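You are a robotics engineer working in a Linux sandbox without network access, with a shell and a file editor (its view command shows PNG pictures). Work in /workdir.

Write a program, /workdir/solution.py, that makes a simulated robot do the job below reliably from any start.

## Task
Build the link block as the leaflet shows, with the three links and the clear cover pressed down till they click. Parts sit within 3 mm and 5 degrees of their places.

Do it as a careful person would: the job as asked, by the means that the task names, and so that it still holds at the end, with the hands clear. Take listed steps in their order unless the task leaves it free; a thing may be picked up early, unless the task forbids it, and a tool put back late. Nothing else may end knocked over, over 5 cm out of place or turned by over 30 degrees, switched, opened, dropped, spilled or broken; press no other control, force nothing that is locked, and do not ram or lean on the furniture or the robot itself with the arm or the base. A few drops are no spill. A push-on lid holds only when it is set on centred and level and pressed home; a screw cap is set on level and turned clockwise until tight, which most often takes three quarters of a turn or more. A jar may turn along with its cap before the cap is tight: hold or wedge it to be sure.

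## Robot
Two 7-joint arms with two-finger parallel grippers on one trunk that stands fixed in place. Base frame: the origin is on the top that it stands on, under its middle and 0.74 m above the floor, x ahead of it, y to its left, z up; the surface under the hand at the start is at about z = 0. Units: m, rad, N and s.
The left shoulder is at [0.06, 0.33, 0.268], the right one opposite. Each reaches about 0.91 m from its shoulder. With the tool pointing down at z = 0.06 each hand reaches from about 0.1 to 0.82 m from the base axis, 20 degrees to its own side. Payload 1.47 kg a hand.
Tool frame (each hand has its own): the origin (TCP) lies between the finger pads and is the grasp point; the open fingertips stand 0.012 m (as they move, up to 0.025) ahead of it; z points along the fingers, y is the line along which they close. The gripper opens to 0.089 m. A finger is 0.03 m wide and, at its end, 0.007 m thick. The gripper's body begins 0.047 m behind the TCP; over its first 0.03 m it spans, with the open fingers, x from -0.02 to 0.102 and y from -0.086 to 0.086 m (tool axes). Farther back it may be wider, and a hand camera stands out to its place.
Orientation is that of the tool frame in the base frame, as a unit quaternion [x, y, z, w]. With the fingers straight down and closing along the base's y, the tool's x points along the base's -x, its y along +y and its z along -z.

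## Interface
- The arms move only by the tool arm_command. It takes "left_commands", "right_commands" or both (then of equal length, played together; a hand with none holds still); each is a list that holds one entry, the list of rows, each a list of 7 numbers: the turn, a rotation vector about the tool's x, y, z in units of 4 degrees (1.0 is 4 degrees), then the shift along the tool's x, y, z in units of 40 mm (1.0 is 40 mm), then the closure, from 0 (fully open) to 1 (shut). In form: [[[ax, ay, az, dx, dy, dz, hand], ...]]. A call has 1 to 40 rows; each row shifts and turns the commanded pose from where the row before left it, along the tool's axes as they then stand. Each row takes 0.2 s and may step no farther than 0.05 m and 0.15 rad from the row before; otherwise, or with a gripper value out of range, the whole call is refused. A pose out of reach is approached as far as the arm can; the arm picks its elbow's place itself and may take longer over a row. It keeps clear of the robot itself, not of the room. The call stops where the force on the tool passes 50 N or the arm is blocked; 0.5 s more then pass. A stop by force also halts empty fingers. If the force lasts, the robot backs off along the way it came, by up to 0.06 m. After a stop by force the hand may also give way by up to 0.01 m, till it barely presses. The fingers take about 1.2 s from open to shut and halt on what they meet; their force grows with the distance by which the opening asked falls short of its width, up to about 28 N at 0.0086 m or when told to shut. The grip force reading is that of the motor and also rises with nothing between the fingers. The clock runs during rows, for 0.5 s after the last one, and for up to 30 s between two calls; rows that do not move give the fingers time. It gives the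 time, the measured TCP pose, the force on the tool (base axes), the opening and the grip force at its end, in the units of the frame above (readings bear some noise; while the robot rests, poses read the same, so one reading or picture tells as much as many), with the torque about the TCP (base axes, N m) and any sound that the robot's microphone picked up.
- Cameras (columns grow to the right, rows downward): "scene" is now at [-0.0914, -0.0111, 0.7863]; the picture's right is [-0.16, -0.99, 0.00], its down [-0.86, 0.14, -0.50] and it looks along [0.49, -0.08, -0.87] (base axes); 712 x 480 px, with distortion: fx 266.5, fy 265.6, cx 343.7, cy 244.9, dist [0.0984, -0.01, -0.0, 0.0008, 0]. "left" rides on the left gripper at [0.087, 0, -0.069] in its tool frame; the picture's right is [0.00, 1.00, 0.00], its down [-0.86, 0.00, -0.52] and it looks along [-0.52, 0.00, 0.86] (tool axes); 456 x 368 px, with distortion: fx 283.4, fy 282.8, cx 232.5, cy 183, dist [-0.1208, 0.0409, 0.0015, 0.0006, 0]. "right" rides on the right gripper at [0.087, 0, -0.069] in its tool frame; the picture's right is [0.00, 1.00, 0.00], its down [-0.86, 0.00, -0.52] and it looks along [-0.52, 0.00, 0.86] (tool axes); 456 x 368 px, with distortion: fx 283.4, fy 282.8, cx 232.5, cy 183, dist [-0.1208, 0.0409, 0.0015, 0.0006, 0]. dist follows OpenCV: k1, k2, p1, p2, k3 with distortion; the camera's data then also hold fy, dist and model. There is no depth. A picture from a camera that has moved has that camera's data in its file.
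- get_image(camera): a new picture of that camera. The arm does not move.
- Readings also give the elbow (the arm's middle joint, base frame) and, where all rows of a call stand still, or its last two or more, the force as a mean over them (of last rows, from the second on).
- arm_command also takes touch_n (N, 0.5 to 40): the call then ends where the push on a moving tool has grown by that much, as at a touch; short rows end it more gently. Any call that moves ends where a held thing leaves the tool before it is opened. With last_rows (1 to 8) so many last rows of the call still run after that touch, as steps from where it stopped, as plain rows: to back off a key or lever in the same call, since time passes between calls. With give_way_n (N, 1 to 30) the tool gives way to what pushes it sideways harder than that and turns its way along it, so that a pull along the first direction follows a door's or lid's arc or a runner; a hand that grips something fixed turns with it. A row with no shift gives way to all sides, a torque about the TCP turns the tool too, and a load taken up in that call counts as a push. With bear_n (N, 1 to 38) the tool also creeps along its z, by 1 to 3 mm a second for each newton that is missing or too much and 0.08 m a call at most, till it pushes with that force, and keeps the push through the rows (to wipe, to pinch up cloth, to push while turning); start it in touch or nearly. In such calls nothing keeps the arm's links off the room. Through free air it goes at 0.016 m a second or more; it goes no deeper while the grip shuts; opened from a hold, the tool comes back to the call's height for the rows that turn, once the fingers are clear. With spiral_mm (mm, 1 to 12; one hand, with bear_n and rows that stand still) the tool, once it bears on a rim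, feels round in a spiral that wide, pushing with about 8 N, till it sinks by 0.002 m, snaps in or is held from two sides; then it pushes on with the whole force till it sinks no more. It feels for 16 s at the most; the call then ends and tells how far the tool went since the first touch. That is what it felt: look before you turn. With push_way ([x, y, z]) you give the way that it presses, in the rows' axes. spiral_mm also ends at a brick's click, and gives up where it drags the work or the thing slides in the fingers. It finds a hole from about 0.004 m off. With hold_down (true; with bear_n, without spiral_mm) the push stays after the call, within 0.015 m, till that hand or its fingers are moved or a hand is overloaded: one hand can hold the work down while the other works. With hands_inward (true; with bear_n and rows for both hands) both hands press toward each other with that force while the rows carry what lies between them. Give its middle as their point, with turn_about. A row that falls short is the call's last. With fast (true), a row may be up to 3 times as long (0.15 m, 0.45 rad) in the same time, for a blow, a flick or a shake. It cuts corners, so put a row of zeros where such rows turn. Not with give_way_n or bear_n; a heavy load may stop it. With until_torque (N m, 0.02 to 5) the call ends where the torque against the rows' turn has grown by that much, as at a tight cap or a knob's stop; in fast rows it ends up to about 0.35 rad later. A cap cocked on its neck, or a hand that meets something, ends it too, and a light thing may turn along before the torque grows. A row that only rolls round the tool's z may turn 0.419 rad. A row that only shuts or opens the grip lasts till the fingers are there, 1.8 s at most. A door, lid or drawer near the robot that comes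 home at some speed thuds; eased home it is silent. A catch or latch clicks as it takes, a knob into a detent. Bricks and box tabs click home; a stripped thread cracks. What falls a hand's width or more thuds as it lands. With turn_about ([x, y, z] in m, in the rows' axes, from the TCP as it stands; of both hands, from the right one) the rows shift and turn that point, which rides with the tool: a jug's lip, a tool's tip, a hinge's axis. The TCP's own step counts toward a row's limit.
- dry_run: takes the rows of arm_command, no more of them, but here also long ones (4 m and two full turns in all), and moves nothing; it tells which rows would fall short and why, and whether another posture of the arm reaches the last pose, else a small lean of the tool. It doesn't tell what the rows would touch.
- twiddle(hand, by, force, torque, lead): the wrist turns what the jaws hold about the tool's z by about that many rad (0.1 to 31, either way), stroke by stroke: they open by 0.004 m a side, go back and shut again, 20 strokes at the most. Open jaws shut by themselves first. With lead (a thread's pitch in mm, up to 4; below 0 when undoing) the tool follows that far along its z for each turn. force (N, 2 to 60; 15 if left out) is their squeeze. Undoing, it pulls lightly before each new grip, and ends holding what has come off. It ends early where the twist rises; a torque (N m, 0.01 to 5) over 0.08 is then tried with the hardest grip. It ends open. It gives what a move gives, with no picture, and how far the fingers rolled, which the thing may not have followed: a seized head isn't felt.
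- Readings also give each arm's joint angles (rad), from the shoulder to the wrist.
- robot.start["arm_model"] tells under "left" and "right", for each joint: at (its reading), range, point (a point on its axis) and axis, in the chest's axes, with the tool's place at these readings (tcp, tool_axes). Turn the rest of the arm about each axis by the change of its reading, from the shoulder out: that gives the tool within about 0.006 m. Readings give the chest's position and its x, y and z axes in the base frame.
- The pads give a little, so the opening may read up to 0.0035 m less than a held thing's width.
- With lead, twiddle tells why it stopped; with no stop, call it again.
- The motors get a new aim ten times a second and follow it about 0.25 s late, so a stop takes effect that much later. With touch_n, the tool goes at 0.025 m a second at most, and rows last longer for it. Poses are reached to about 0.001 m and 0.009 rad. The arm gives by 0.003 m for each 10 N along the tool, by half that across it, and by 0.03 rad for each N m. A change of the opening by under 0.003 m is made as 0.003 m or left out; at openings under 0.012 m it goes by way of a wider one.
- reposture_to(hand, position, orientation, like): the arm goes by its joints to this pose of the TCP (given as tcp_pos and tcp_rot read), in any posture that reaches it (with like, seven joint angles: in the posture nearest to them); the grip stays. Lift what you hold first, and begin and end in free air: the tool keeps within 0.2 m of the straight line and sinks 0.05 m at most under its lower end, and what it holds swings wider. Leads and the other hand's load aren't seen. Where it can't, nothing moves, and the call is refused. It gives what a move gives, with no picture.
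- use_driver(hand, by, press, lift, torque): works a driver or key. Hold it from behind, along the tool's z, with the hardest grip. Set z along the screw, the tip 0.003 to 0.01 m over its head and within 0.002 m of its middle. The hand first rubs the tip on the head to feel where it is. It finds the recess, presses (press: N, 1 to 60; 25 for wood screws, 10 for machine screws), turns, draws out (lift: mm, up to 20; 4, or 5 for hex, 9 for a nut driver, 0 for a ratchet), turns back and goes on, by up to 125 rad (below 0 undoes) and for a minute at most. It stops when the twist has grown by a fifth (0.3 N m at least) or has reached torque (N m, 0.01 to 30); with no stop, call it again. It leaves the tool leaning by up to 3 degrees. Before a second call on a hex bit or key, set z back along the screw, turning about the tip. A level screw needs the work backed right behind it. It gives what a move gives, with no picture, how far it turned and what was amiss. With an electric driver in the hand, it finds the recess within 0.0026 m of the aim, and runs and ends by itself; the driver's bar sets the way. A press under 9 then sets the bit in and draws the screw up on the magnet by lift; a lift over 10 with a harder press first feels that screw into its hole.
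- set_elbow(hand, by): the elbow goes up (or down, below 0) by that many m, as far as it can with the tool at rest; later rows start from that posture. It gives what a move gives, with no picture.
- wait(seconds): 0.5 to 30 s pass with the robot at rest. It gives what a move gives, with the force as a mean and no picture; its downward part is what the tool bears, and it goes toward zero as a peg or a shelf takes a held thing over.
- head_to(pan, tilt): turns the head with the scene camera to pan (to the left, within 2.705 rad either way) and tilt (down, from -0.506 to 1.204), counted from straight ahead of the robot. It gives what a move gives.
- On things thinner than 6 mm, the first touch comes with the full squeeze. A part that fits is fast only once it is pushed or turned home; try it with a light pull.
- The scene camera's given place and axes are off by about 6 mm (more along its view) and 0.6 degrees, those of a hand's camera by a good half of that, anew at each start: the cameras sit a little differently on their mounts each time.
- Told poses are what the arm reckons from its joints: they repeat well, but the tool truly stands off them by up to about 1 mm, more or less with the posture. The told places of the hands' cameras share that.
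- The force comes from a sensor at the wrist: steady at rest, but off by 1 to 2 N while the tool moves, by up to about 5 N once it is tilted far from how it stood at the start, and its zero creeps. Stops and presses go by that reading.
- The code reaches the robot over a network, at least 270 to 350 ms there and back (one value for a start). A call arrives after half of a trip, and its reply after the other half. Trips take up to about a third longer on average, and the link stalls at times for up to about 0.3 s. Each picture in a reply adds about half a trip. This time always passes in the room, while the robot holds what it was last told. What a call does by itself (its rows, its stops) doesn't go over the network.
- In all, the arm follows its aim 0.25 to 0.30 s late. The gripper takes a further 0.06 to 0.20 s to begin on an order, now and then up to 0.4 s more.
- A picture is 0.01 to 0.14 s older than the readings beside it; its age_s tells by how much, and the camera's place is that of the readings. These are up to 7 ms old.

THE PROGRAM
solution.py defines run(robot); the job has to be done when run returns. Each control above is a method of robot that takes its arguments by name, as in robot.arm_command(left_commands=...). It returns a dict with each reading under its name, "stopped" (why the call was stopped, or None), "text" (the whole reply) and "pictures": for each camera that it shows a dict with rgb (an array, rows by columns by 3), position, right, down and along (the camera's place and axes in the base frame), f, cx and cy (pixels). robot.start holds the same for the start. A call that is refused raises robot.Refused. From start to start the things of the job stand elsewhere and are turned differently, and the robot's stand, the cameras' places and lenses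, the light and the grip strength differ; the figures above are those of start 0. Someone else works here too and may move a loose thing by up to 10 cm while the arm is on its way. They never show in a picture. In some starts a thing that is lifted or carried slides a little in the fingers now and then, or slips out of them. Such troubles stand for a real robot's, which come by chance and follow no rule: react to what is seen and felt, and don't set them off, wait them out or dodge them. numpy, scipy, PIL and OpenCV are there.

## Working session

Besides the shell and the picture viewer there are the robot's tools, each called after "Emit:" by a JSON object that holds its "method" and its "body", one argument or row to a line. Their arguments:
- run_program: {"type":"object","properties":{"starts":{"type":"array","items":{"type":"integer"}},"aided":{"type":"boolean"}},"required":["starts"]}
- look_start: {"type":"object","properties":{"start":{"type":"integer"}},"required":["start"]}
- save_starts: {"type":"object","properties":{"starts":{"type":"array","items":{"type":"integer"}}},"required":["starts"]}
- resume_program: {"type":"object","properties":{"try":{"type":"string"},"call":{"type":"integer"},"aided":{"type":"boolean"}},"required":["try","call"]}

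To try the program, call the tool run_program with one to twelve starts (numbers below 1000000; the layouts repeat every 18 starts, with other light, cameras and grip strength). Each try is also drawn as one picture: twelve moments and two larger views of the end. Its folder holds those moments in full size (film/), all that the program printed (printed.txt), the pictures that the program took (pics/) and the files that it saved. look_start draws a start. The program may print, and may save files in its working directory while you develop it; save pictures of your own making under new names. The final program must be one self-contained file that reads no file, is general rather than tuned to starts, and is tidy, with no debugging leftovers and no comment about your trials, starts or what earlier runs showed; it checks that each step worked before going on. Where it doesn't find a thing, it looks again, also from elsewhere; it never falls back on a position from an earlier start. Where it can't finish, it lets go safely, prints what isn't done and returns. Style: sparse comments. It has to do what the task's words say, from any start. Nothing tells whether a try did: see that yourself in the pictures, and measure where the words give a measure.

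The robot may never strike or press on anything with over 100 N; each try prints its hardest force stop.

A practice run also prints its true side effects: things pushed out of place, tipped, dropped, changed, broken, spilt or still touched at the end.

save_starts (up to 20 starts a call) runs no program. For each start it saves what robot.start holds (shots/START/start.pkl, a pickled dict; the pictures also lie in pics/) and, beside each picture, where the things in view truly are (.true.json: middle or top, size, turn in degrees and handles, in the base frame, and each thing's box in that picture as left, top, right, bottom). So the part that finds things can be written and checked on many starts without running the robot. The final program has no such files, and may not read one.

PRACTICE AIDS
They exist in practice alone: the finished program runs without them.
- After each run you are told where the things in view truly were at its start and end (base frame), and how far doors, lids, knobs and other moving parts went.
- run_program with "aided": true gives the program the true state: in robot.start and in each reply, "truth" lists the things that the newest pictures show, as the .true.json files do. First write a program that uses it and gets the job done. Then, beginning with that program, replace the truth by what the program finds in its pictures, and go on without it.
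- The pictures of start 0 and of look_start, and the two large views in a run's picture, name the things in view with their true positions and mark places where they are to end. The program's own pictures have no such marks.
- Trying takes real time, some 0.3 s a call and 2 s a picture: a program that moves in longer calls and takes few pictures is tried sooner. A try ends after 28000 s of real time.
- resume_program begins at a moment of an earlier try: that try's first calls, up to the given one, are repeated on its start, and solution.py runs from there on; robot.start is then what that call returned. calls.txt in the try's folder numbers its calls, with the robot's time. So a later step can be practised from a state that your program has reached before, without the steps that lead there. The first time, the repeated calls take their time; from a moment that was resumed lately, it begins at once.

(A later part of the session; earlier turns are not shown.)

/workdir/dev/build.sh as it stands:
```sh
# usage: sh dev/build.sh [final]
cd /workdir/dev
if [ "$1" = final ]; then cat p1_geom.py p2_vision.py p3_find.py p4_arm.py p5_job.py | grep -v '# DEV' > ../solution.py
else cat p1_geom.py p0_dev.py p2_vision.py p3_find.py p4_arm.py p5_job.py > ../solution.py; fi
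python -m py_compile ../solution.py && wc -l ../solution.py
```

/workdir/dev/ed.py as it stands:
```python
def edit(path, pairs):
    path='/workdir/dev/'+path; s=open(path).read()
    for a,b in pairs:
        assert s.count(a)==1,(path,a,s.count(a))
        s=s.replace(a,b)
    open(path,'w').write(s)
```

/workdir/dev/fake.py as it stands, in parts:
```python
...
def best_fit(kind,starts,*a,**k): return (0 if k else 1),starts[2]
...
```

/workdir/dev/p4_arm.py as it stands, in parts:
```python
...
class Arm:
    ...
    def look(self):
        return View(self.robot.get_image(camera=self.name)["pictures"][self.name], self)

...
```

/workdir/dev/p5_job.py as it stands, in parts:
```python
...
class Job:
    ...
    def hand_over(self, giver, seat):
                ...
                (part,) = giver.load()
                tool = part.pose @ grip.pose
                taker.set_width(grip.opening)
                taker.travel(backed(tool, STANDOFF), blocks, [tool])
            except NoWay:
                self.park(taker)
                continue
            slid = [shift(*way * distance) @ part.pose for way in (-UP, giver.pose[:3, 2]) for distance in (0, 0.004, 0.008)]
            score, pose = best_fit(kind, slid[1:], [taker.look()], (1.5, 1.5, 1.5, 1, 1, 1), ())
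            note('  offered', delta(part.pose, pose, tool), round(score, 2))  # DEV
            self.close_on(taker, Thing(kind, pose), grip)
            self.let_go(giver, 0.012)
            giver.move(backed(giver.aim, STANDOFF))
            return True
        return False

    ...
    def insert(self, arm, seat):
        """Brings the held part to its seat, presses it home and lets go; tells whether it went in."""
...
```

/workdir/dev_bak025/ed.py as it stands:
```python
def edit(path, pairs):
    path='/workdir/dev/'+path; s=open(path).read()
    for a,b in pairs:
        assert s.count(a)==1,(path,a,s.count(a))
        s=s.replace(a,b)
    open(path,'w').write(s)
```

```bash
cd /workdir && cat dev/p2_vision.py
```

```text
# ---------------------------------------------------------------- the things

class Kind:
    """What one sort of thing looks like: convex solids, and marks drawn on upward faces."""

    def __init__(self, name, solids, step, marks=(), clear=False):
        self.name, self.solids, self.clear = name, solids, clear
        self.corners = np.vstack([solid.corners for solid in solids])
        self.low, self.high = self.corners.min(0), self.corners.max(0)
        self.middle = (self.low + self.high) / 2
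        self.radius = np.linalg.norm(self.high - self.middle)
        self.block = box(*zip(self.low / MM, self.high / MM)).planes
        plain = all(len(solid.planes) == 6 for solid in solids)
        self.blocks = [solid.planes for solid in solids] if plain else [self.block]
        spans = [np.linspace(a, b, math.ceil((b - a) / 0.022) + 1) for a, b in zip(self.low, self.high)]
        self.filling = np.array([(*point, 0.002) for point in itertools.product(*spans)])
        edges = [edge for solid in solids for edge in solid.edges]
        for mark in marks:
            mark = np.array(mark) * MM
            edges += [(a, b, UP, -UP) for a, b in zip(mark, np.roll(mark, 1, 0))]
        samples = []
        for a, b, first, second in edges:
            count = max(1, round(np.linalg.norm(b - a) / MM / step))
            samples += [(a + (b - a) * (i + 0.5) / count, unit(b - a), first, second) for i in range(count)]
        self.points, self.tangents, self.first, self.second = np.array(samples).transpose(1, 0, 2)
        self.sharp = (self.first * self.second).sum(1) < 0.85


def prong(side):
    outline = ((1.6, 36), (8.2, 36), (8.2, 50), (6.3, 50), (1.6, 45.3))
    return Solid([(x, side * y, z) for x in (-6, 6) for y, z in outline], "gold")


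def cylinder(radius, bottom, top, colour):
    return Solid(ring(0, 0, bottom, radius) + ring(0, 0, top, radius), colour)


HOLES = [(x, y) for y in (22, -22) for x in (-52, 0, 52)]
TERMINAL = Kind("terminal", [cylinder(7, 0.4, 34, "gold"), box(7, 8.2, (34, 36), "gold"), prong(1), prong(-1)], 1.8)
LINK = Kind("link", [box(1.5, 31, (0, 20), "copper"), box(6.8, 21.8, (18.2, 35.8), "red")], 1.6)
BARRIER = Kind("barrier", [box(2, 34, (0, 74), "blue")], 1.4)
KNOB = Kind("knob", [cylinder(13.3, 91.5, 104.3, "dark")], 4, clear=True)
COVER = Kind("cover", [box(83.1, 43.1, (0, 84)), *KNOB.solids], 4, clear=True)
OPENINGS = [ring(x, y, 28, 7.87, 12) for x, y in HOLES] + [rectangle(x, 0, 28, 2.25, 34.6) for x in (-26, 26)]
BASE = Kind("base", [box(97.4, 51.6, (0, 8.5), "silver"), box(80, 40, (8.5, 28), "brown")], 4, OPENINGS)
BOARD = Kind("board", [box(130, 100, (0, 18), "dark")], 8)
LEAFLET = Kind("leaflet", [Solid(rectangle(0, 0, 0, 210, 97) + rectangle(0, 0, 265, 210, 2), "white")], 12)
PILLAR = Kind("pillar", [Solid(ring(0, 0, 0, 64, 12) + ring(0, 0, 260, 60, 12), "white")], 50)


def assembly(fitted):
    """The base and the parts in it as one kind of thing."""
    solids = [Solid(apply(step.pose, solid.corners) / MM, solid.colour) for step in fitted for solid in step.kind.solids]
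    return Kind("base", BASE.solids + solids, 4, OPENINGS)


class Thing:
    def __init__(self, kind, pose, doubtful=True):
        self.kind, self.pose, self.doubtful = kind, pose, doubtful
        self.views = {}

    @property
    def middle(self):
        return apply(self.pose, self.kind.middle)

    @property
    def block(self):
        return moved_planes(self.pose, self.kind.block)

    @property
    def blocks(self):
        return [moved_planes(self.pose, planes) for planes in self.kind.blocks]

    def bodies(self, colour=None):
        """The planes of its opaque solids, or of those of one colour."""
        return [moved_planes(self.pose, solid.planes) for solid in self.kind.solids
                if solid.colour and colour in (None, solid.colour)]


def hidden(eye, points, bodies, margin):
    """Which points lie behind or inside convex bodies that are grown by the margin."""
    out = np.zeros(len(points), bool)
    for planes in bodies:
        distance = planes[:, :3] @ eye + planes[:, 3] - margin
        rate = (points - eye) @ planes[:, :3].T
        at = -distance / np.where(abs(rate) < 1e-12, 1e-12, rate)
        out |= np.where(rate < 0, at, 0).max(1) < np.where(rate < 0, 1, at).min(1).clip(max=1)
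    return out


# ---------------------------------------------------------------- pictures

def finger_solids(width):
    half, tip = width / 2 / MM, fingertip(width) / MM
    solids = []
    for side in (-1, 1):
        pad = [(x, half + y, tip - z) for x in (-15, 15) for y in (0, 7) for z in (0, 42)]
        back = [(x, half + y, tip - z) for x in (-8, 8) for y in (7, 12.5) for z in (7, 42)]
        lever = [(x, y, z) for x in (-18, 18)
                 for y, z in ((half + 1, tip - 42), (half + 19, tip - 36), (46 + 0.9 * half, tip - 72), (62, -75),
                              (6, -50))]
        solids += [Solid(np.array(corners) * (1, side, 1)) for corners in (pad, back, lever)]
    return solids


def sample(image, pixels):
    pixels = pixels.astype(np.float32)
    return cv2.remap(image, pixels[..., 0], pixels[..., 1], cv2.INTER_LINEAR)


def ramp(value, zero, one):
    return np.clip((value - zero) / (one - zero), 0, 1)


def colour_maps(rgb):
    """How much each pixel looks like each colour, with the green mat as the reference."""
    level = np.log(rgb + 8)
    red, blue, light = level[..., 0] - level[..., 1], level[..., 2] - level[..., 1], level.max(2)
    mat = (red < -0.1) & (blue < -0.04) & (blue > -0.35) & (light > 4)
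    if mat.mean() < 0.03:
        red, blue, light = red + 0.16, blue + 0.19, light - 4.85
    else:
        red, blue, light = (channel - np.median(channel[mat]) for channel in (red, blue, light))
    warmth = red + 0.45 * blue
    white = ramp(np.hypot(red - 0.21, blue - 0.08), 0.2, 0.12) * ramp(light, 0, 0.25)
    glare = white * ramp(light, 0.3, 0.5)
    return {
        "gold": np.maximum(ramp(blue, -0.03, -0.18) * ramp(red, 0.08, 0.16) * ramp(warmth, 0.48, 0.36), 0.5 * glare),
        "red": ramp(red, 0.5, 0.66) * ramp(blue, -0.18, -0.08),
        "copper": np.maximum(ramp(warmth, 0.22, 0.38) * ramp(blue, 0.02, -0.08), 0.8 * glare),
        "blue": ramp(blue, 0.24, 0.36),
        "brown": ramp(red, 0.22, 0.29) * ramp(red, 0.72, 0.6) * ramp(blue, -0.15, -0.05),
        "dark": ramp(np.hypot(red - 0.17, blue - 0.15), 0.13, 0.08) * ramp(light, 0.15, -0.05),
        "black": ramp(light, -0.3, -1.2),
        "white": white}


# The colours against which a part's colour stands out.
UNLIKE = {"gold": ("brown", "silver", "red", "blue"), "copper": ("brown", "silver", "blue"),
          "red": ("brown", "silver", "gold", "copper", "blue"), "blue": ("brown", "silver", "gold", "copper", "red"),
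          "black": ("brown", "silver", "gold", "copper", "red", "blue", "white")}


class View:
    """One picture of a hand's camera."""

    def __init__(self, picture, arm):
        self.arm, self.tool = arm, arm.pose
        self.n = _STATE['n']  # DEV
        self.told = shift(*picture["position"])
        self.told[:3, :3] = Rotation.from_matrix(
            np.array([picture[axis] for axis in ("right", "down", "along")]).T).as_matrix()
        self.focal = np.array([picture["f"], picture.get("fy", picture["f"])])
        self.centre = np.array([picture["cx"], picture["cy"]])
        self.distortion = [*picture.get("dist", ()), 0, 0, 0, 0, 0][:5]
        self.rgb = cv2.GaussianBlur(np.asarray(picture["rgb"], np.float32), (0, 0), 0.6)
        self.colours = colour_maps(self.rgb)
        yellow = (self.colours["gold"] > 0.6).astype(np.uint8)
        blobs = ndimage.label(yellow)[0]
        wide = cv2.distanceTransform(yellow, cv2.DIST_L2, 3) > 0.017 * self.focal[0] / self.told[2, 3]
        self.cloth = np.isin(blobs, blobs[wide])
        self.colours["gold"][ndimage.binary_dilation(self.cloth, iterations=2)] = 0
        self.size = np.array(self.rgb.shape[1::-1])
        self.hand = finger_solids(arm.width)
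        self.fingers = [moved_planes(arm.pose, solid.planes) for solid in self.hand]
        if gap(arm.pose, arm.other.pose)[0] < 0.35:
            self.fingers += [moved_planes(arm.other.pose, solid.planes) for solid in finger_solids(arm.other.width)]

    @property
    def pose(self):
        return self.told @ self.arm.camera_fix

    def project(self, points):
        local = apply(inverse(self.pose), points)
        depth = np.maximum(local[..., 2], 1e-6)
        x, y = local[..., 0] / depth, local[..., 1] / depth
        k1, k2, p1, p2, k3 = self.distortion
        r2 = np.minimum(x * x + y * y, 2.0)
        scale = 1 + r2 * (k1 + r2 * (k2 + r2 * k3))
        bent = np.stack([x * scale + 2 * p1 * x * y + p2 * (r2 + 2 * x * x),
                         y * scale + p1 * (r2 + 2 * y * y) + 2 * p2 * x * y], -1)
        return np.where(r2[..., None] < 2, bent * self.focal + self.centre, -999.0)

    def inside(self, pixels, border=0):
        return ((pixels > border) & (pixels < self.size - 1 - border)).all(-1)

    def sight(self, things, colour):
        """For each pixel, how far below a height of 1 m the colour shows clear of the fingers and the things."""
        depths = np.where(self.cloth, 0, 2).astype(np.float32)
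        shapes = [(0, self.tool, solid) for solid in self.hand]
        for thing in things:
            shapes += [(1 - apply(thing.pose, solid.corners)[:, 2].max() if solid.colour in UNLIKE.get(colour, ()) else 0,
                        thing.pose, solid) for solid in thing.kind.solids if solid.colour]
        for depth, pose, solid in sorted(shapes, key=lambda shape: -shape[0]):
            ends = np.array([edge[:2] for edge in solid.edges])
            pixels = self.project(apply(pose, np.linspace(ends[:, 0], ends[:, 1], 24).reshape(-1, 3)))
            pixels = pixels[pixels[:, 0] > -999]
            if len(pixels) > 2:
                cv2.fillConvexPoly(depths, cv2.convexHull(pixels.round().astype(np.int32)), float(depth))
        return cv2.erode(depths, np.ones((5, 5)))

    def edges(self, thing, bodies, reach):
        """Points on the thing's visible edges, their pixel rates, and the picture's edges across each."""
        kind, eye = thing.kind, self.pose[:3, 3]
        sight = unit(apply(inverse(thing.pose), eye) - kind.points)
        first, second = (kind.first * sight).sum(1), (kind.second * sight).sum(1)
        facing = np.minimum(first, second) > 0.12
        if kind.clear:
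            facing |= (np.maximum(first, second) < -0.12) & (kind.points[:, 2] < 0.09)
        use = np.flatnonzero((first * second < 0) | kind.sharp & facing)
        points = apply(thing.pose, kind.points[use])
        pixels = self.project(points)
        keep = self.inside(pixels, reach + 2)
        keep[keep] = ~(hidden(eye, points[keep], thing.bodies(), -0.2 * MM)
                       | hidden(eye, points[keep], bodies, MM) | hidden(eye, points[keep], self.fingers, 1.5 * MM))
        points, pixels, use = points[keep], pixels[keep], use[keep]
        steps = np.arange(-reach - 1, reach + 1.1, 0.5)
        if not len(points):
            return points, points, *np.zeros((2, 0, len(steps) - 4))
        rates = (self.project(points[:, None] + 1e-5 * np.eye(3)) - pixels[:, None]) / 1e-5
        along = unit(np.einsum("nij,ni->nj", rates, kind.tangents[use] @ thing.pose[:3, :3].T))
        across = along[:, ::-1] * (1, -1)
        rays = pixels[:, None] + steps[:, None] * across[:, None]
        profile = sum(sample(self.rgb, rays + side * along[:, None]) for side in (-1.2, 0, 1.2)) / 3
        slope = np.linalg.norm(profile[:, 2:] - profile[:, :-2], axis=2)
        before, middle, after = slope[:, :-2], slope[:, 1:-1], slope[:, 2:]
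        peak = (middle > before) & (middle >= after)
        offsets = steps[2:-2] + 0.25 * (before - after) / np.where(peak, before + after - 2 * middle, np.inf)
        faint = (1.5 + 0.012 * profile[:, 2:-2].mean(2)) * (1 if kind.clear else 2.5)
        strength = peak * middle ** 2 / (middle ** 2 + faint ** 2) * np.sqrt(middle / (middle.max(1, keepdims=True) + 1e-6))
        return points, np.einsum("nij,nj->ni", rates, across), offsets, strength


def bodies_near(thing, things, colour=None):
    return [planes for other in things if other is not thing
            and np.linalg.norm(other.middle - thing.middle) < other.kind.radius + thing.kind.radius + 0.1
            for planes in other.bodies(colour)]


def support(thing, views, others=(), both_ways=False):
    """The share of the thing's edge points that meet an edge in the pictures;
    with both_ways, the lesser share of those that fix it along its x and along its y."""
    bodies = bodies_near(thing, others)
    found = [view.edges(thing, bodies, 2)[1:] for view in views]
    rates, offsets, strength = (np.vstack(column) for column in zip(*found))
    hits = (strength * np.exp(-0.5 * (offsets / 0.8) ** 2)).max(1, initial=0)
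    weights = (unit(rates) @ thing.pose[:3, :2]) ** 2 if both_ways else np.ones((len(hits), 1))
    return (hits @ weights / (weights.sum(0) + 1)).min()


def refine(things, views, spread, reaches=(4, 2, 1.5), others=(), axes=np.eye(3), lens=None):
    """Fits things to the pictures' edges. Spread (mm, degrees) tells how far each may move along and about the axes;
    lens tells the same for the views' camera."""
    spreads = np.array([spread] * len(things) + [lens or [0] * 6], float) * np.repeat([MM, math.pi / 180], 3)
    free = np.flatnonzero(spreads)
    stiffness = np.diag(spreads.ravel()[free] ** -2.0)
    total = np.zeros(len(free))
    for reach in reaches:
        rows, offsets, strengths = [], [], []
        for index, thing in enumerate(things):
            bodies = bodies_near(thing, [*things, *others])
            for view in views:
                points, rates, offset, strength = view.edges(thing, bodies, math.ceil(reach + 1))
                row = np.zeros((len(points), *spreads.shape))
                row[:, index] = np.hstack([rates @ axes, np.cross(points - thing.middle, rates) @ axes])
                camera = view.pose
                row[:, -1] = -np.hstack([rates @ camera[:3, :3], np.cross(points - camera[:3, 3], rates) @ camera[:3, :3]])
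                rows.append(row.reshape(len(points), spreads.size)[:, free])
                offsets.append(offset)
                strengths.append(strength)
        rows, offsets, strengths = np.vstack(rows), np.vstack(offsets), np.vstack(strengths)
        step = np.zeros(len(free))
        for width in np.geomspace(0.7, 0.35, 10) * reach:
            weights = strengths * np.exp(-0.5 * ((offsets - (rows @ step)[:, None]) / width) ** 2)
            weights /= weights.sum(1, keepdims=True) + 0.15
            normal = rows.T @ (rows * weights.sum(1)[:, None]) / 4 + stiffness
            step = np.linalg.solve(normal, rows.T @ (weights * offsets).sum(1) / 4 - stiffness @ total)
        total += step
        steps = np.zeros(spreads.shape)
        steps.flat[free] = step
        for thing, move in zip(things, steps):
            middle = thing.middle
            thing.pose = shift(*middle + axes @ move[:3]) @ spin(axes @ move[3:]) @ shift(*-middle) @ thing.pose
        if lens:
            views[0].arm.camera_fix = views[0].arm.camera_fix @ shift(*steps[-1, :3]) @ spin(steps[-1, 3:])
```

```bash
cd /workdir && ls runs/025_start111 runs/025_start111/film | head -50; ls dev; cat runs/025_start111/printed.txt | head -20 | cut -c1-200
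```

```text
runs/025_start111:
calls.txt
exam.pkl
film
film.png
log.txt
notes.txt
pics
printed.txt
replies.pkl
solution.py

runs/025_start111/film:
00_0s.png
01_31s.png
02_69s.png
03_143s.png
04_179s.png
05_260s.png
06_328s.png
07_408s.png
08_510s.png
09_701s.png
10_890s.png
11_1047s.png
__pycache__
build.sh
bv.py
cfg.py
collect.py
drops.pkl
drops.py
ed.py
exp2.py
exp3.py
exp4.py
fake.py
fake_l.py
fixL0.npy
fixR0.npy
fixes.pkl
kin0.py
lay.py
layouts.pkl
lib0.py
m1.py
m2.py
mc.py
mc2.py
meas.py
mont.py
off.py
p0_dev.py
p1_geom.py
p2_vision.py
p3_find.py
p4_arm.py
p5_job.py
rp.py
t2.sh
t_a.py
t_b.py
t_bar.py
t_c.py
t_col.py
t_cv.py
t_cv2.py
t_cv3.py
t_d.py
t_e.py
t_ex.py
t_f.py
t_find.py
t_g.py
t_h.py
t_i.py
t_j.py
t_k.py
t_mc.py
t_mc2.py
t_on.py
t_on2.py
t_slip.py
t_sv.py
vw.py
x.py
terminal: the left hand did not get where it should: stopped in row 9 (left hand): the held thing left the tool; the commanded pose is now the measured one
link: the link did not click
The link block is built.
```

```bash
cd /workdir && cat dev/p4_arm.py
```

```text
# ---------------------------------------------------------------- arms

FULL_WIDTH = 0.0888
FOOT_RADIUS = 0.077
SAG = 0.008  # how far a load may slide down between the fingers
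WORKING_RANGE = np.array([(-2.2, 2.2), (-2, 2), (-1.8, 1.8), (0, 3.2), (-2.3, 2.3), (-0.9, 3), (-3.1, 3.1)])
CAMERA_MOUNT = shift(0.087, 0, -0.069) @ turn("y", -31.2) @ turn("z", 90)


def fingertip(width):
    return math.sqrt(0.055 ** 2 - (width / 2 - 0.0092) ** 2) - 0.0295


def hand_spheres(width):
    """Spheres (x, y, z, radius) that fill the gripper; the fingers come first."""
    half, tip = width / 2 / MM, fingertip(width) / MM
    one_side = [(x, half + 3.5, tip - z, 3.7) for x in (-11.7, -4, 4, 11.7) for z in (3.3, 11, 19, 28, 37)]
    one_side += [(x, half + 9, tip - z, 4) for x in (-4.5, 4.5) for z in (11, 20, 30)]
    one_side += [(x, half + 11, tip - 46, 9) for x in (-6, 6)]
    one_side += [(0, half + 24, tip - 58, 10), (0, 46 + 0.6 * half, tip - 70 - 0.15 * half, 13)]
    one_side += [(0, 35, -67, 23), (0, 26, -100, 31)]
    middle = [(0, 0, -68, 23), (0, 0, -100, 33), (0, 0, -140, 44), (-42, 0, -96, 20), (-42, 0, -116, 20),
              (87, 0, -76, 22), (58, 0, -100, 13)]
    return np.array([(x, side * y, z, r) for x, y, z, r in one_side for side in (-1, 1)] + middle) * MM


def clearance(spheres, blocks, floor=0.0):
    """Least room between spheres (..., n, 4) and convex blocks (k, 6, 4) or the floor."""
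    room = spheres[..., 2] - floor
    if len(blocks):
        outside = spheres[..., :3] @ blocks[..., :3].reshape(-1, 3).T + blocks[..., 3].ravel()
        room = np.minimum(room, outside.reshape(*room.shape, -1, 6).max(-1).min(-1))
    return (room - spheres[..., 3]).min(-1)


def carried(poses, spheres):
    poses = np.asarray(poses)
    centres = spheres[:, :3] @ poses[:, :3, :3].transpose(0, 2, 1) + poses[:, None, :3, 3]
    return np.concatenate([centres, np.broadcast_to(spheres[:, 3:], (*centres.shape[:2], 1))], -1)


def sphere_gap(first, second):
    distance = np.linalg.norm(first[..., None, :3] - second[:, :3], axis=-1)
    return (distance - first[..., None, 3] - second[:, 3]).min((-1, -2))


def line(start, end, step=0.045, degrees=8.0, long_way=False):
    """Poses from start to end; the tool rolls about its own axis while that axis swings."""
    relative = inverse(start) @ end
    axis = np.cross(UP, relative[:3, 2])
    swing = unit(axis) * math.atan2(np.linalg.norm(axis), relative[2, 2])
    roll = heading((spin(-swing) @ relative)[:3, 0])
    if long_way:
        roll -= math.copysign(360, roll)
    way = end[:3, 3] - start[:3, 3]
    sweep = math.hypot(roll, math.degrees(np.linalg.norm(swing)))
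    count = max(1, math.ceil(np.linalg.norm(way) / step), math.ceil(sweep / degrees))
    return [shift(*way * t) @ start @ spin(swing * t) @ turn("z", roll * t) for t in np.arange(1, count + 1) / count]


def polyline(poses, **options):
    return [pose for a, b in zip(poses, poses[1:]) for pose in line(a, b, **options)]


def between(first, second):
    return np.linspace(first, second, max(6, int(abs(second - first).max() / 0.06)))


class Arm:
    """One arm: its kinematics, its readings and its plain moves."""

    def __init__(self, robot, name):
        self.robot, self.name = robot, name
        start = robot.start
        model = start["arm_model"][name]
        chest = shift(*start["chest position"])
        chest[:3, :3] = np.array(start["chest axes"]).T
        self.zero = np.array(model["at"])
        self.limits = np.clip(model["range"], WORKING_RANGE[:, :1], WORKING_RANGE[:, 1:])
        self.points = apply(chest, model["point"])
        self.axes = unit(np.array(model["axis"]) @ chest[:3, :3].T)
        self.twists = np.zeros((7, 4, 4))
        self.twists[:, :3, :3] = np.cross(np.eye(3), self.axes[:, None])
        self.twists[:, :3, 3] = np.cross(self.points, self.axes)
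        self.rest = shift(*model["tcp"])
        self.rest[:3, :3] = Rotation.from_matrix(np.array(model["tool_axes"]).T).as_matrix()
        self.rest = chest @ self.rest
        self.foot = self.points[0, :2]
        self.side = math.copysign(1, self.foot[1])
        self.camera_fix = np.eye(4)
        self.other = None
        self.held = self.grip = None
        self.misses = 0
        self.refused = []
        self.closure = 0.0
        self.heard = ""
        self.read(start)
        self.aim = self.pose
        self.parking = 0.3, 0.57 * self.side, 0.32
        self.parked = self.postures(pointing_down(self.parking))[0]

    def read(self, reply):
        name = self.name
        self.pose = shift(*reply[name + "_tcp_pos"])
        self.pose[:3, :3] = Rotation.from_quat(reply[name + "_tcp_rot"]).as_matrix()
        self.joints = np.array(reply[name + "_joint angles"])
        self.width = reply[name + "_gripper_width"]
        self.force = np.array(reply[name + "_ft_force"])
        self.torque = np.array(reply[name + "_ft_torque"])

    def chain(self, joints):
        """Tool poses, joint points and joint axes for many postures."""
        angles = (np.atleast_2d(joints) - self.zero)[..., None, None]
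        links = np.eye(4) + np.sin(angles) * self.twists + (1 - np.cos(angles)) * (self.twists @ self.twists)
        for i in range(1, 7):
            links[:, i] = links[:, i - 1] @ links[:, i]
        points = (links[..., :3, :3] @ self.points[..., None])[..., 0] + links[..., :3, 3]
        axes = (links[..., :3, :3] @ self.axes[..., None])[..., 0]
        return links[:, 6] @ self.rest, points, axes

    def solve(self, goal, joints, rounds):
        """Moves postures to the goal by least joint motion, as the arm itself does."""
        joints = np.array(joints, float, ndmin=2)
        for left in range(rounds, -1, -1):
            tools, points, axes = self.chain(joints)
            error = np.hstack([goal[:3, 3] - tools[:, :3, 3], rotvec(goal @ tools.transpose(0, 2, 1))])
            reached = abs(error).max(1) < 5e-4
            if reached.all() or not left:
                return joints, reached
            jacobian = np.concatenate([np.cross(axes, tools[:, None, :3, 3] - points), axes], 2)
            square = jacobian.transpose(0, 2, 1) @ jacobian + 2e-5 * np.eye(6)
            step = (jacobian @ np.linalg.solve(square, error[..., None]))[..., 0]
            joints += step * np.minimum(1, 0.5 / np.maximum(abs(step).max(1, keepdims=True), 1e-9))

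    def trace(self, joints, poses):
        """Postures along a path of rows, or None if the arm cannot follow it freely."""
        out, least = [joints], min(0.04, self.slack(joints) - 0.01)
        for pose in poses:
            joints, reached = self.solve(pose, joints, 4)
            if not reached[0] or self.slack(joints[0]) < least or abs(joints[0] - out[-1]).max() > 0.5:
                return None
            out.append(joints[0])
        return np.array(out)

    def slack(self, joints):
        """How far postures are within the working range; the wrist bends backward only while it is hardly rolled."""
        wrist = np.maximum(joints[..., 5] - 0.1, 1.0 - abs(joints[..., 4]))
        return np.minimum(wrist, np.minimum(joints - self.limits[:, 0], self.limits[:, 1] - joints).min(-1))

    def strain(self, joints):
        """How poor postures are: a low elbow, a joint near its end, a straight elbow or wrist."""
        joints = np.atleast_2d(joints)
        elbow = self.chain(joints)[1][:, 3, 2]
        return (8 * np.maximum(0, 0.48 - elbow) + 5 * np.maximum(0, 0.25 - self.slack(joints))
                + 3 * np.maximum(0, 0.9 - joints[:, 3]) + 1.5 * np.maximum(0, 0.45 - joints[:, 5]))

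    def postures(self, goal):
        """Postures that reach the goal, the best first."""
        bearing = math.radians(heading(goal[:2, 3] - self.foot)) * self.axes[0, 2]
        seeds = [(bearing - 0.8 * twist, -0.4, twist, 2.3, roll, bend, 0)
                 for twist in (-0.9, -0.4, 0, 0.4, 0.9) for roll, bend in ((0, 1), (1.4, 1), (-1.4, 1), (0, -0.4))]
        joints, reached = self.solve(goal, seeds, 18)
        joints[:, 0::2] = wrap(joints[:, 0::2], 2 * math.pi)
        joints = joints[reached & (self.slack(joints) > 0.06)]
        cost = self.strain(joints) + 0.3 * abs(joints[:, 2]) + 0.1 * abs(joints[:, 0])
        return joints[np.argsort(cost)]

    def body(self, joints, width):
        """Spheres of the arm's links and of its hand."""
        tools, points, _ = self.chain(joints)
        shoulder, elbow, wrist, flange = (points[:, i] for i in (1, 3, 4, 6))
        centres = [shoulder, 0.5 * (shoulder + elbow), elbow, 0.7 * elbow + 0.3 * wrist, 0.35 * elbow + 0.65 * wrist,
                   wrist, flange - 0.09 * tools[:, :3, 2], flange - 0.035 * tools[:, :3, 2]]
        radii = np.tile([[0.105], [0.14], [0.105], [0.085], [0.075], [0.07], [0.055], [0.05]], (len(tools), 1, 1))
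        return np.concatenate([np.stack(centres, 1), radii], -1), carried(tools, hand_spheres(width))

    def trunk_room(self, spheres):
        """Room between spheres and both arms' feet and the camera mast."""
        rooms = []
        for centre, radius, top in ((self.foot, FOOT_RADIUS, 0.3), (self.other.foot, FOOT_RADIUS, 0.3),
                                    ((-0.03, 0.0), 0.075, 0.8)):
            beside = np.linalg.norm(spheres[..., :2] - centre, axis=-1)
            rooms.append(np.hypot(beside, np.maximum(0, spheres[..., 2] - top)) - radius - spheres[..., 3])
        return np.min(rooms, 0).min(-1)

    def fits(self, joints, blocks, margin, width=None, other=None):
        """Whether all postures keep the arm and its load clear; other is the second arm's posture."""
        links, hand = self.body(joints, self.width if width is None else width)
        if self.trunk_room(hand).min() < 0 or self.trunk_room(links[:, 5:]).min() < -0.02:
            return False
        if clearance(links, blocks).min() < 0.01 or clearance(hand, blocks).min() < margin:
            return False
        if other is not None:
            their_links, their_hand = (part[0] for part in self.other.body(other, self.other.width))
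            if min(sphere_gap(links, their_links).min() - 0.006, sphere_gap(links, their_hand).min(),
                   sphere_gap(hand, their_links).min(), sphere_gap(hand, their_hand).min()) < 0.008:
                return False
        return True

    def send(self, poses, **options):
        """Plays rows through the poses and returns the last reply."""
        for first in range(0, len(poses), 40):
            rows = []
            for pose in poses[first:first + 40]:
                step = inverse(self.aim) @ pose
                rows.append([*map(float, np.degrees(rotvec(step)) / 4), *map(float, step[:3, 3] / 0.04),
                             self.closure])
                self.aim = pose
            try:
                reply = self.robot.arm_command(**{self.name + "_commands": [rows]}, **options)
            except self.robot.Refused as refusal:
                raise Trouble(f"the {self.name} arm refused a move: {refusal}") from None
            self.take_in(reply, bool(options))
            if reply["stopped"]:
                break
        return reply

    def take_in(self, reply, pressed=False):
        self.read(reply)
        self.other.read(reply)
        self.heard += str(reply.get("heard") or "")
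        distance, angle = gap(self.aim, self.pose)
        if pressed or reply["stopped"] or distance > 2 * MM or angle > 1.2:
            self.aim = self.pose

    def follow(self, poses):
        reply = self.send(poses)
        if not reply["stopped"] and 2 * MM < gap(poses[-1], self.pose)[0] < 0.03:
            reply = self.send(line(self.aim, poses[-1]))
        if reply["stopped"] or gap(poses[-1], self.pose)[0] > 0.012:
            raise Trouble(f"the {self.name} hand did not get where it should: {reply['stopped']}")

    def move(self, *poses, step=0.045):
        self.follow(polyline([self.aim, *poses], step=step))

    def repose(self, joints, goal=None):
        goal = self.chain(joints)[0][0] if goal is None else goal
        try:
            reply = self.robot.reposture_to(
                hand=self.name, position=goal[:3, 3].tolist(), like=joints.tolist(),
                orientation=Rotation.from_matrix(goal[:3, :3]).as_quat().tolist())
        except self.robot.Refused:
            note('REFUSED', self.joints.round(2).tolist(), joints.round(2).tolist())  # DEV
            self.refused += [joints, self.joints] if len(self.refused) > 1 else [joints]
            return False
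        self.aim = goal
        self.take_in(reply)
        if reply["stopped"]:
            raise Trouble(f"the {self.name} arm was stopped: {reply['stopped']}")
        return True

    def set_width(self, width):
        self.closure = float(np.clip(1 - width / FULL_WIDTH, 0, 1))
        return self.send([self.aim])

    def feel(self, newtons, *poses):
        """Goes slowly through the poses from where the tool really is; tells whether it met something."""
        self.aim = self.pose
        return bool(self.send(polyline([self.aim, *poses], step=0.005), touch_n=newtons)["stopped"])

    def press(self, newtons, rows=6, way=(), **options):
        """Bears straight down, along the way if one is given and then for some rows on the spot."""
        poses = [*way, *[way[-1] if way else self.aim] * rows]
        return self.send(poses, bear_n=newtons, push_way=(-self.aim[2, :3]).tolist(), **options)

    def load(self):
        """What the hand holds, placed in the room: a list of one thing or none."""
        return [Thing(self.held.kind, self.pose @ self.held.pose)] if self.held else []

    def check_hold(self):
        if self.held and self.width < 0.5 * self.grip.width:
            name, self.held = self.held.kind.name, None
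            raise Trouble(f"the {name} has left the fingers")

    def look(self):
        return View(self.robot.get_image(camera=self.name)["pictures"][self.name], self)

    # Travel

    def passable(self, joints, blocks):
        if not self.fits(joints, blocks, 0.008, other=self.other.joints):
            return False
        if not self.held:
            return True
        load = carried(self.chain(joints)[0] @ self.held.pose, self.held.kind.filling)
        return (min(clearance(load, blocks).min(), clearance(load - (0, 0, SAG, 0), blocks).min()) > 0.008
                and self.trunk_room(load).min() > -0.006)

    def goes_on(self, joints, goal, onward, strain=9.0):
        trace = self.trace(joints, polyline([goal, *onward]))
        return (trace is not None and self.strain(trace).max() < strain
                and self.fits(trace, np.zeros((0, 6, 4)), -1.0))

    def effort(self, poses, blocks, width, alone=True):
        """The strain of following the poses in a good posture; infinite if there is none."""
        for joints in self.postures(poses[0])[:5]:
            trace = self.trace(joints, polyline(poses))
            if trace is not None and self.fits(trace, blocks, -1.0, width, self.other.parked if alone else None):
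                return self.strain(trace).max()
        return math.inf

    def row_way(self, goal, onward, blocks):
        """A path of rows to the goal that is clear and ends in a good posture."""
        low = max(self.aim[2, 3], goal[2, 3])
        for height in (None, low, low + 0.04, low + 0.1):
            ends = [pose if height is None else raised(pose, height - pose[2, 3]) for pose in (self.aim, goal)]
            for long_way in (False, True):
                poses = line(*ends, long_way=long_way)
                if ends[0][2, 3] > self.aim[2, 3] + MM:
                    poses = line(self.aim, ends[0]) + poses
                if ends[1][2, 3] > goal[2, 3] + MM:
                    poses += line(ends[1], goal)
                trace = self.trace(self.joints, poses) if len(poses) < 40 else None
                if trace is None:
                    continue
                limit = max(0.5, self.strain(self.joints)[0] + 0.1) if len(poses) < 8 else 0.5
                if (self.strain(trace[-1])[0] < limit and self.passable(trace[1:], blocks)
                        and self.goes_on(trace[-1], goal, onward, limit + 0.5)):
                    return poses
        return None

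    def swing_ok(self, first, second, blocks):
        """Whether the straight way in joint space is clear and stays near the tool's straight line."""
        if any(min(abs(first - joints).max(), abs(second - joints).max()) < 0.03 for joints in self.refused):
            return False
        joints = between(first, second)
        places = self.chain(joints)[0][:, :3, 3]
        straight = np.linspace(places[0], places[-1], len(places))
        return (joints[:, 5].min() > 0.35 and np.linalg.norm(places - straight, axis=1).max() < 0.17
                and places[:, 2].min() > min(places[0, 2], places[-1, 2]) - 0.04
                and self.passable(joints[1:], blocks))

    def lifted(self, joints, blocks):
        """Clear steps up and toward the middle of the arm's range, each with the posture that it leads to."""
        pose = self.chain(joints)[0][0]
        outward = backed(pose, 0.15)[:2, 3] - self.foot
        pull = unit(outward) * (np.clip(np.linalg.norm(outward), 0.28, 0.38) - np.linalg.norm(outward))
        high = max(0.12, 0.34 - pose[2, 3])
        level = spin(unit(np.cross(UP, pose[:3, 2])) * math.acos(min(1, -pose[2, 2])))
        upright = shift(*pose[:3, 3]) @ level @ shift(*-pose[:3, 3])
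        options = [([], joints)]
        for steps in ([shift(z=0.06)], [shift(*pull, 0.03)], [shift(z=0.06), shift(*pull, 0.09)],
                      [shift(z=0.11), shift(*pull, high)], [shift(z=0.06), shift(*pull, 0.12) @ upright]):
            trace = self.trace(joints, polyline([pose] + [step @ pose for step in steps]))
            if trace is not None and self.passable(trace[1:], blocks):
                options.append((steps, trace[-1]))
        return options

    def swing(self, goal, target, blocks):
        """Goes to the target posture: rows out, joint moves across, rows in. False if there is no way."""
        def routes(first, last):
            mean = (first + last) / 2
            high = np.array([mean[0] + 0.8 * mean[2], -0.42, 0, 2.05, 0, 1.45, mean[6]])
            return [first, last], [first, mean, last], [first, high, last]

        ends = self.lifted(target, blocks)
        for _ in range(5):
            starts = self.lifted(self.joints, blocks)
            pairs = sorted(itertools.product(range(len(starts)), range(len(ends))), key=sum)
            ways = ((starts[i][0], stops, ends[j][0]) for i, j in pairs for stops in routes(starts[i][1], ends[j][1]))
            for out, stops, into in ways:
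                if all(self.swing_ok(a, b, blocks) for a, b in zip(stops, stops[1:])):
                    break
            else:
                return False
            if out:
                self.move(*[step @ self.aim for step in out])
            poses = [step @ goal for step in into[::-1]] + [goal]
            if all(self.repose(joints) for joints in stops[1:-1]) and self.repose(stops[-1], poses[0]):
                if into:
                    self.move(*poses[1:])
                return True
        return False

    def travel(self, goal, blocks, onward=()):
        """Goes through free air to the goal, in a posture from which the onward poses can be followed."""
        self.refused = []
        poses = self.row_way(goal, onward, blocks)
        if poses:
            return self.follow(poses)
        postures = self.postures(goal)
        cost = 0.4 * np.arange(len(postures)) ** 0.5 + 0.3 * abs(postures - self.joints).max(1, initial=0)
        for target in postures[np.argsort(cost + self.strain(postures))][:12]:
            if self.goes_on(target, goal, onward) and self.passable(target, blocks) and self.swing(goal, target, blocks):
                return
        raise NoWay(f"the {self.name} hand finds no clear way")
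```

```bash
cd /workdir && cat dev/p3_find.py
```

```text
# ---------------------------------------------------------------- finding things

TABLE = (0.04, -0.66), (0.66, 0.56)


def cloud(xs, ys, zs):
    spans = [span if isinstance(span, tuple) else sorted({-span, span}) for span in (xs, ys, zs)]
    return list(itertools.product(*spans))


# Where each sort of thing has a colour (weights above 0) and where it has not.
TEMPLATES = {
    TERMINAL: [("gold", 0.5, cloud(3, 3, (6, 16, 27))), ("gold", 0.5, cloud(4, 5, (38, 46))),
               ("gold", -0.5, ring(0, 0, 10, 16, 6) + ring(0, 0, 42, 17, 6))],
    LINK: [("red", 0.85, cloud(3.5, (-18, -6, 6, 18), (22, 32))), ("copper", 0.25, cloud(0, (-27, -9, 9, 27), (4, 14))),
           ("red", -0.6, cloud(13, 10, (27,)) + cloud(0, 28, (30,)) + cloud(0, 10, (11, 43)))],
    BARRIER: [("blue", 1.0, cloud(0, (-30, -10, 10, 30), (20, 45, 70))),
              ("blue", -0.5, cloud(8, 20, (72,)) + cloud(0, 41, (30, 66)) + cloud(0, 20, (82,)))],
    BASE: [("brown", 0.6, cloud((-73, -38, -13, 13, 38, 73), (-34, 0, 34), (28,))),
           ("white", 0.4, cloud(90, (-25, 0, 25), (8,)) + cloud((-60, -20, 20, 60), 47, (8,))),
           ("brown", -0.5, cloud(88, (-25, 0, 25), (28,)) + cloud((-60, -20, 20, 60), 48, (28,)))],
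    BOARD: [("dark", 1.0, cloud(124, (-80, -30, 30, 80), (18,)) + cloud((-110, -55, 0, 55, 110), (-94, 0, 94), (18,))),
            ("dark", -0.8, cloud(138, (-80, -30, 30, 80), (12,)) + cloud((-110, -55, 0, 55, 110), 108, (12,)))],
    LEAFLET: [("white", 1.0, cloud((-200, -100, 0, 100, 200), (-94,), (8,)) + cloud((-200, 0, 200), (-80,), (48,))),
              ("white", -0.8, cloud((-200, -100, 0, 100, 200), (-108,), (0,)) + cloud(222, (-90, -80), (32,)))],
    KNOB: [("black", 1.0, ring(0, 0, 93, 9, 8)), ("black", -1.0, ring(0, 0, 93, 22, 12))],
    COVER: [("lengthwise", 0.6, cloud((-72, -48, -24, 0, 24, 48, 72), 43, (0, 84))),
            ("crosswise", 0.4, cloud(83, (-33, -11, 11, 33), (0, 84))),
            ("upward", 0.4, cloud(83, 43, (10, 31, 53, 74)))]}

# The ways in which each can rest: its tilt, how far it is sunk into a board, and the turn after which it looks alike.
RESTS = {
    TERMINAL: [(turn("x", 0), 0, 15), (turn("x", 0), 14, 15), (turn("y", 90), 0, 360), (turn("x", 180), 0, 15)],
    LINK: [(turn("y", 0), 0, 180), (turn("y", 0), 14, 180), (turn("y", 90), 0, 360), (turn("y", 180), 0, 180)],
    BARRIER: [(turn("y", 0), 14, 180), (turn("y", 0), 0, 180), (turn("y", 90), 0, 180)],
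    COVER: ([(turn("x", angle), 0, 180) for angle in (0, 90, 180)] + [(turn("y", 90), 0, 180)]
            + [(turn("x", angle), 0, 360) for angle in (79, 146, 169)]
            + [(turn("y", 164), 0, 360), (turn("y", 10) @ turn("x", 90), 0, 360)])}

SURE = {TERMINAL: 0.9, LINK: 0.85, BARRIER: 1.0, COVER: 1.15, BASE: 0.35, BOARD: 0.45, LEAFLET: 0.35}


class Scan:
    """What all views show on level slices over an area, fine enough for one kind of thing."""

    def __init__(self, kind, views, known, area):
        self.cell = cell = float(np.clip(kind.radius / 14, 0.003, 0.006 if kind is not COVER else 0.0035))
        self.template, self.views = TEMPLATES[kind], views
        self.border = math.ceil((kind.radius + 0.03) / cell) + 1
        spans = [np.arange(low - self.border * cell, high + self.border * cell, cell) for low, high in zip(*area)]
        self.grid = np.stack(np.meshgrid(*spans, indexing="ij"), -1)
        self.places = self.cut(self.grid)
        known = [thing for thing in known if thing.kind is not BOARD]
        self.sights = functools.cache(lambda colour: [view.sight(known, colour) for view in views])
        self.slices = {}

    def cut(self, image, i=0, j=0):
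        return image[self.border + i:image.shape[0] - self.border + i, self.border + j:image.shape[1] - self.border + j]

    def slice(self, colour, level):
        """The mean of a colour over the views; with no colour, the edges' direction as a doubled angle."""
        if (colour, level) not in self.slices:
            points = np.dstack([self.grid, np.full(self.grid.shape[:2], level * self.cell)])
            total, count = 0, 0.3 if colour else 1.0
            for view, sight in zip(self.views, self.sights(colour)):
                pixels = view.project(points)
                seen = (sample(sight, pixels) > 1 - level * self.cell).astype(np.float32)
                if colour:
                    total = total + seen * sample(view.colours[colour], pixels)
                else:
                    seen = cv2.erode(seen, np.ones((3, 3)))
                    image = sample(view.rgb, pixels)
                    slope = cv2.Sobel(image, -1, 0, 1) + 1j * cv2.Sobel(image, -1, 1, 0)
                    total = total - seen * (slope ** 2).sum(2) / ((abs(slope) ** 2).sum(2) + 1200)
                count = count + seen
            self.slices[colour, level] = total / count
        return self.slices[colour, level]

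    def score(self, pose):
        total = np.zeros(self.places.shape[:2], np.float32)
        for colour, weight, points in self.template:
            factor = weight / len(points)
            if colour in DIRECTIONS:
                x, y, z = pose[:3, DIRECTIONS.index(colour)]
                if abs(z) > 0.5:
                    continue
                colour, factor = None, factor * complex(x, -y) ** 2
            cells = np.round(apply(pose, np.array(points) * MM) / self.cell).astype(int)
            total += (factor * sum(self.cut(self.slice(colour, k), i, j) for i, j, k in cells)).real
        return total

    def best(self, poses):
        """The score and the pose of the best among the poses, each tried at every place."""
        scores = np.array([self.score(pose) for pose in poses])
        index, i, j = np.unravel_index(scores.argmax(), scores.shape)
        return scores.max(), shift(*self.places[i, j]) @ poses[index]


DIRECTIONS = "lengthwise", "crosswise", "upward"


def ground_levels(places, known):
    """The heights that a thing may rest on, each with the places where it is found."""
    levels = {0: np.ones(places.shape[:2], bool)}
    for thing in known:
        if thing.kind in (BOARD, BASE):
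            local = abs((places - thing.pose[:2, 3]) @ thing.pose[:2, :2]) - thing.kind.high[:2]
            top = round(thing.kind.high[2] / MM)
            levels[0] &= local.max(-1) > -0.01
            levels[top] = levels.get(top, False) | (local.max(-1) < 0.008)
    return levels


def resting(kind, tilt):
    """The pose in which a thing so tilted stands on the table at the origin."""
    pose = tilt @ shift(*-kind.middle)
    return raised(pose, -apply(pose, kind.corners)[:, 2].min())


def toppled(kind, pose):
    """How a leaning thing lies once it has come down on the table."""
    axis = max(np.vstack([np.eye(3), -np.eye(3)]), key=lambda axis: pose[2, :3] @ axis)
    pose = turned(pose, kind.middle, spin(unit(np.cross(axis, pose[2, :3])) * math.acos(min(1, pose[2, :3] @ axis))))
    return raised(pose, -apply(pose, kind.corners)[:, 2].min())


def guesses(kind, views, known, count, area=TABLE):
    """Rough poses from the template, the best first."""
    scan, found = Scan(kind, views, known, area), []
    for tilt, sunk, span in RESTS.get(kind, [(np.eye(4), 0, 360 if kind is LEAFLET else 180)]):
        rest = resting(kind, tilt)
        yaws = np.linspace(0, span, math.ceil(math.radians(span) * kind.radius / scan.cell / 1.5), endpoint=False)
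        for level, allowed in ground_levels(scan.places, known if kind in RESTS else []).items():
            if sunk and level != 18 or not allowed.any():
                continue
            poses = [flat(0, 0, (level - sunk) * MM, yaw) @ rest for yaw in yaws]
            scores = np.array([scan.score(pose) for pose in poses]) * allowed
            best = scores.max(0)
            peaks = (best == ndimage.maximum_filter(best, int(0.8 * kind.radius / scan.cell))) & (best > 0.05)
            found += [(best[i, j], shift(*scan.places[i, j]) @ poses[scores[:, i, j].argmax()])
                      for i, j in np.argwhere(peaks)]
    found.sort(key=lambda entry: -entry[0])
    return found[:count]


def tumbled(kind, views, known, count, area):
    """Rough poses in any attitude, also on top of other things, the best first."""
    if kind is COVER:
        return perched(views, known, count, area)
    scan, found = Scan(kind, views, known, area), []
    for attitude in Rotation.random(500, random_state=0).as_rotvec():
        rest = resting(kind, spin(attitude))
        found.append(scan.best([raised(rest, height) for height in np.arange(0, 0.09, 0.006)]))
    return sorted(found, key=lambda entry: -entry[0])[:count]


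def perched(views, known, count, area):
    """Rough poses of the cover with its knob up: the knob is found first, then the tilt about it."""
    centred = shift(*-KNOB.middle)
    scan = Scan(KNOB, views, known, (area[0] - 0.025, area[1] + 0.025))
    knob = apply(scan.best([raised(centred, height) for height in np.arange(0.09, 0.17, 0.003)])[1], KNOB.middle)
    scan = Scan(COVER, views, known, (knob[:2] - 0.0035, knob[:2] + 0.005))
    found = [scan.best([raised(spin((x, y, 0)) @ turn("z", yaw) @ centred, knob[2]) for yaw in range(0, 180, 5)])
             for x, y in itertools.product(np.arange(-0.88, 0.9, 0.08), repeat=2) if math.hypot(x, y) < 0.9]
    return sorted(found, key=lambda entry: -entry[0])[:count]


def colour_match(thing, views, others=()):
    """How well the colours at the thing's place fit its template."""
    bodies, total = bodies_near(thing, others), 0.0
    for colour, weight, points in TEMPLATES[thing.kind]:
        points, values = apply(thing.pose, np.array(points) * MM), []
        alike = bodies_near(thing, others, colour)
        for view in views:
            pixels, eye = view.project(points), view.pose[:3, 3]
            seen = view.inside(pixels) & ~(hidden(eye, points, bodies + view.fingers, MM)
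                                           | hidden(eye, 2 * points - eye, alike, MM))
            values += list(sample(view.colours[colour], pixels[None])[0][seen])
        total += weight * sum(values) / (len(values) + 0.1 * len(points))
    return total


def turned(pose, point, rotation):
    return pose @ shift(*point) @ rotation @ shift(*-np.array(point))


def variants(kind, pose):
    """The poses that the template cannot tell from this one."""
    if kind is TERMINAL and abs(pose[2, 2]) > 0.7:
        return [pose @ turn("z", angle) for angle in range(0, 180, 30)]
    if kind is TERMINAL:
        return [turned(pose, kind.middle, turn("x", flip) @ turn("z", angle)) for flip in (0, 180) for angle in (0, 90)]
    if kind is BARRIER and pose[2, 2] < -0.1:
        return [turned(pose, kind.middle, turn("x", 180))]
    if kind is COVER:
        ends = (0, 90, 180, 270) if abs(pose[2, 0]) < 0.7 else (0, 180)
        return [turned(pose, (0, 0, 0.0425), turn("x", angle)) for angle in ends]
    return [pose]


def quality(thing, views, others=()):
    if thing.kind is COVER:
        return 1.6 * support(thing, views, others) + 0.8 * support(Thing(KNOB, thing.pose), views, others)
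    return support(thing, views, others) + colour_match(thing, views, others)


def best_fit(kind, starts, views, spread, others, measure=quality, axes=np.eye(3)):
    """The score and the pose of the best fit from several first poses."""
    fits = []
    for pose in starts:
        thing = Thing(kind, pose)
        refine([thing], views, spread, (7, 4, 2, 1.5), others, axes)
        fits.append((measure(thing, views, others), thing.pose))
    return max(fits, key=lambda fit: fit[0])


def around(pose, step):
    return [shift(x, y) @ pose for x, y in ((0, 0), (step, 0), (-step, 0), (0, step), (0, -step))]


def settle(kind, pose, views, others):
    """The best fit near a rough pose; it leans only where that clearly fits better."""
    fits = []
    for variant in variants(kind, pose):
        thing = Thing(kind, variant)
        refine([thing], views, (6, 6, 6, 4, 4, 6) if kind is COVER else (5, 5, 0, 0, 0, 15), (5, 3, 1.5), others)
        fits.append((quality(thing, views, others), thing))
    score, thing = max(fits, key=lambda fit: fit[0])
    if len(views) > 2 and kind in RESTS:
        leaning = Thing(kind, thing.pose)
        refine([leaning], views, (4, 4, 4, 8, 8, 8), (4, 3, 1.5), others)
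        bonus = quality(leaning, views, others) - (0.0 if kind is COVER else 0.08)
        if bonus > score:
            return bonus, leaning
    return score, thing


def fit_freely(kind, starts, views, others):
    """The best fit in any attitude; the best so far is tried again turned about each of its axes."""
    centre, spread = np.mean(TEMPLATES[KNOB if kind is COVER else kind][0][2], 0) * MM, (5, 5, 5, 12, 12, 12)
    for angles in [(-4, 4)] * 2 if kind is COVER else (range(30, 360, 30), range(-40, 41, 20), (-10, 10)):
        pose = best_fit(kind, starts, views, spread, others)[1]
        starts = [pose] + [turned(pose, centre, turn(axis, angle)) for axis in "xyz" for angle in angles if angle]
    return best_fit(kind, variants(kind, best_fit(kind, starts, views, spread, others)[1]), views, spread, others)


def overlap(first, second):
    """Whether two things would take up the same room."""
    def core(thing):
        return apply(thing.pose, thing.kind.middle + 0.5 * (thing.kind.corners - thing.kind.middle))
    return any((core(a) @ block[:, :3].T + block[:, 3]).max(1).min() < 0
               for a, b in ((first, second), (second, first)) for block in b.blocks)


def apart(things, known):
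    """Those of the things that overlap neither an earlier one nor a known one of their kind."""
    kept = []
    for thing in things:
        if not any(other.kind is thing.kind and overlap(thing, other) for other in [*kept, *known]):
            kept.append(thing)
    return kept


def find(kind, views, known, count, hints=()):
    """The parts of a kind that show clearly, the surest first, and the places that may hold further ones."""
    rough = [Thing(kind, pose) for _, pose in guesses(kind, views, known, 3 + 5 * count)]
    fits = [settle(kind, pose, views, known) for pose in [*(thing.pose for thing in rough), *hints]]
    for score, thing in fits: thing.score = score  # DEV
    clear = apart([thing for score, thing in sorted(fits, key=lambda fit: -fit[0]) if score > SURE[kind]], known)
    return clear, apart(rough, [*clear, *known])


def identify(part, views, known):
    """The score and the pose of what close views show at the part's place, however it lies."""
    kind, area = part.kind, (part.middle[:2] - 0.035, part.middle[:2] + 0.035)
    starts = [part.pose] + [pose for _, pose in guesses(kind, views, known, 16 if kind is COVER else 5, area)]
    fits = [settle(kind, pose, views, known) for pose in starts]
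    fits.append(settle(kind, max(fits, key=lambda fit: fit[0])[1].pose, views, known))
    fits = [(score, thing.pose) for score, thing in fits]
    score, pose = fit_freely(kind, [pose for _, pose in tumbled(kind, views, known, 10, area)], views, known)
    fits.append((score - 0.1 * (kind is not COVER), pose))
    return max((fit for fit in fits if apart([Thing(kind, fit[1])], known)), key=lambda fit: fit[0], default=(0, None))


def find_large(kind, views, known, count):
    rough = guesses(kind, views, known, 3 * count)
    return apart([Thing(kind, pose) for score, pose in rough if score > SURE[kind]], [])[:count]


def label_contrast(base, views):
    """How much more the base's -y side shows the pale label than its +y side."""
    total = 0.0
    for view, side in itertools.product(views, (-1, 1)):
        eye = view.pose[:3, 3]
        if side * unit(apply(inverse(base.pose), eye) - (0, side * 0.04, 0.017))[1] < 0.25:
            continue
        spots = np.array([-70, -62, -54, 54, 62, 70, *range(-36, 37, 8)])
        points = apply(base.pose, np.array([(x, side * 40, 17) for x in spots]) * MM)
        pixels = view.project(points)
        seen = view.inside(pixels, 2) & ~hidden(eye, points, view.fingers, MM)
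        label, plain = seen & (abs(spots) < 42), seen & (abs(spots) > 42)
        if label.sum() > 4 and plain.sum() > 2:
            light = np.log(sample(view.rgb, pixels[None])[0][:, 1] + 8)
            total -= side * (np.median(light[label]) - np.median(light[plain]) - 0.15)
    return total
```

```bash
cd /workdir && cat > /tmp/e.py <<'EOF'
import sys; sys.path.insert(0,'dev')
from ed import edit
edit('p5_job.py',[("""            score, pose = best_fit(kind, slid[1:], [taker.look()], (1.5, 1.5, 1.5, 1, 1, 1), ())
""","""            score, pose = best_fit(kind, slid[1:], [taker.look(), giver.look()], (1.5, 1.5, 1.5, 1, 1, 1), ())
""")])
EOF
python /tmp/e.py; sh dev/build.sh; sed -n 1,60p dev/fake.py | grep -n "look\|get_image"
```

```text
2019 ../solution.py
```

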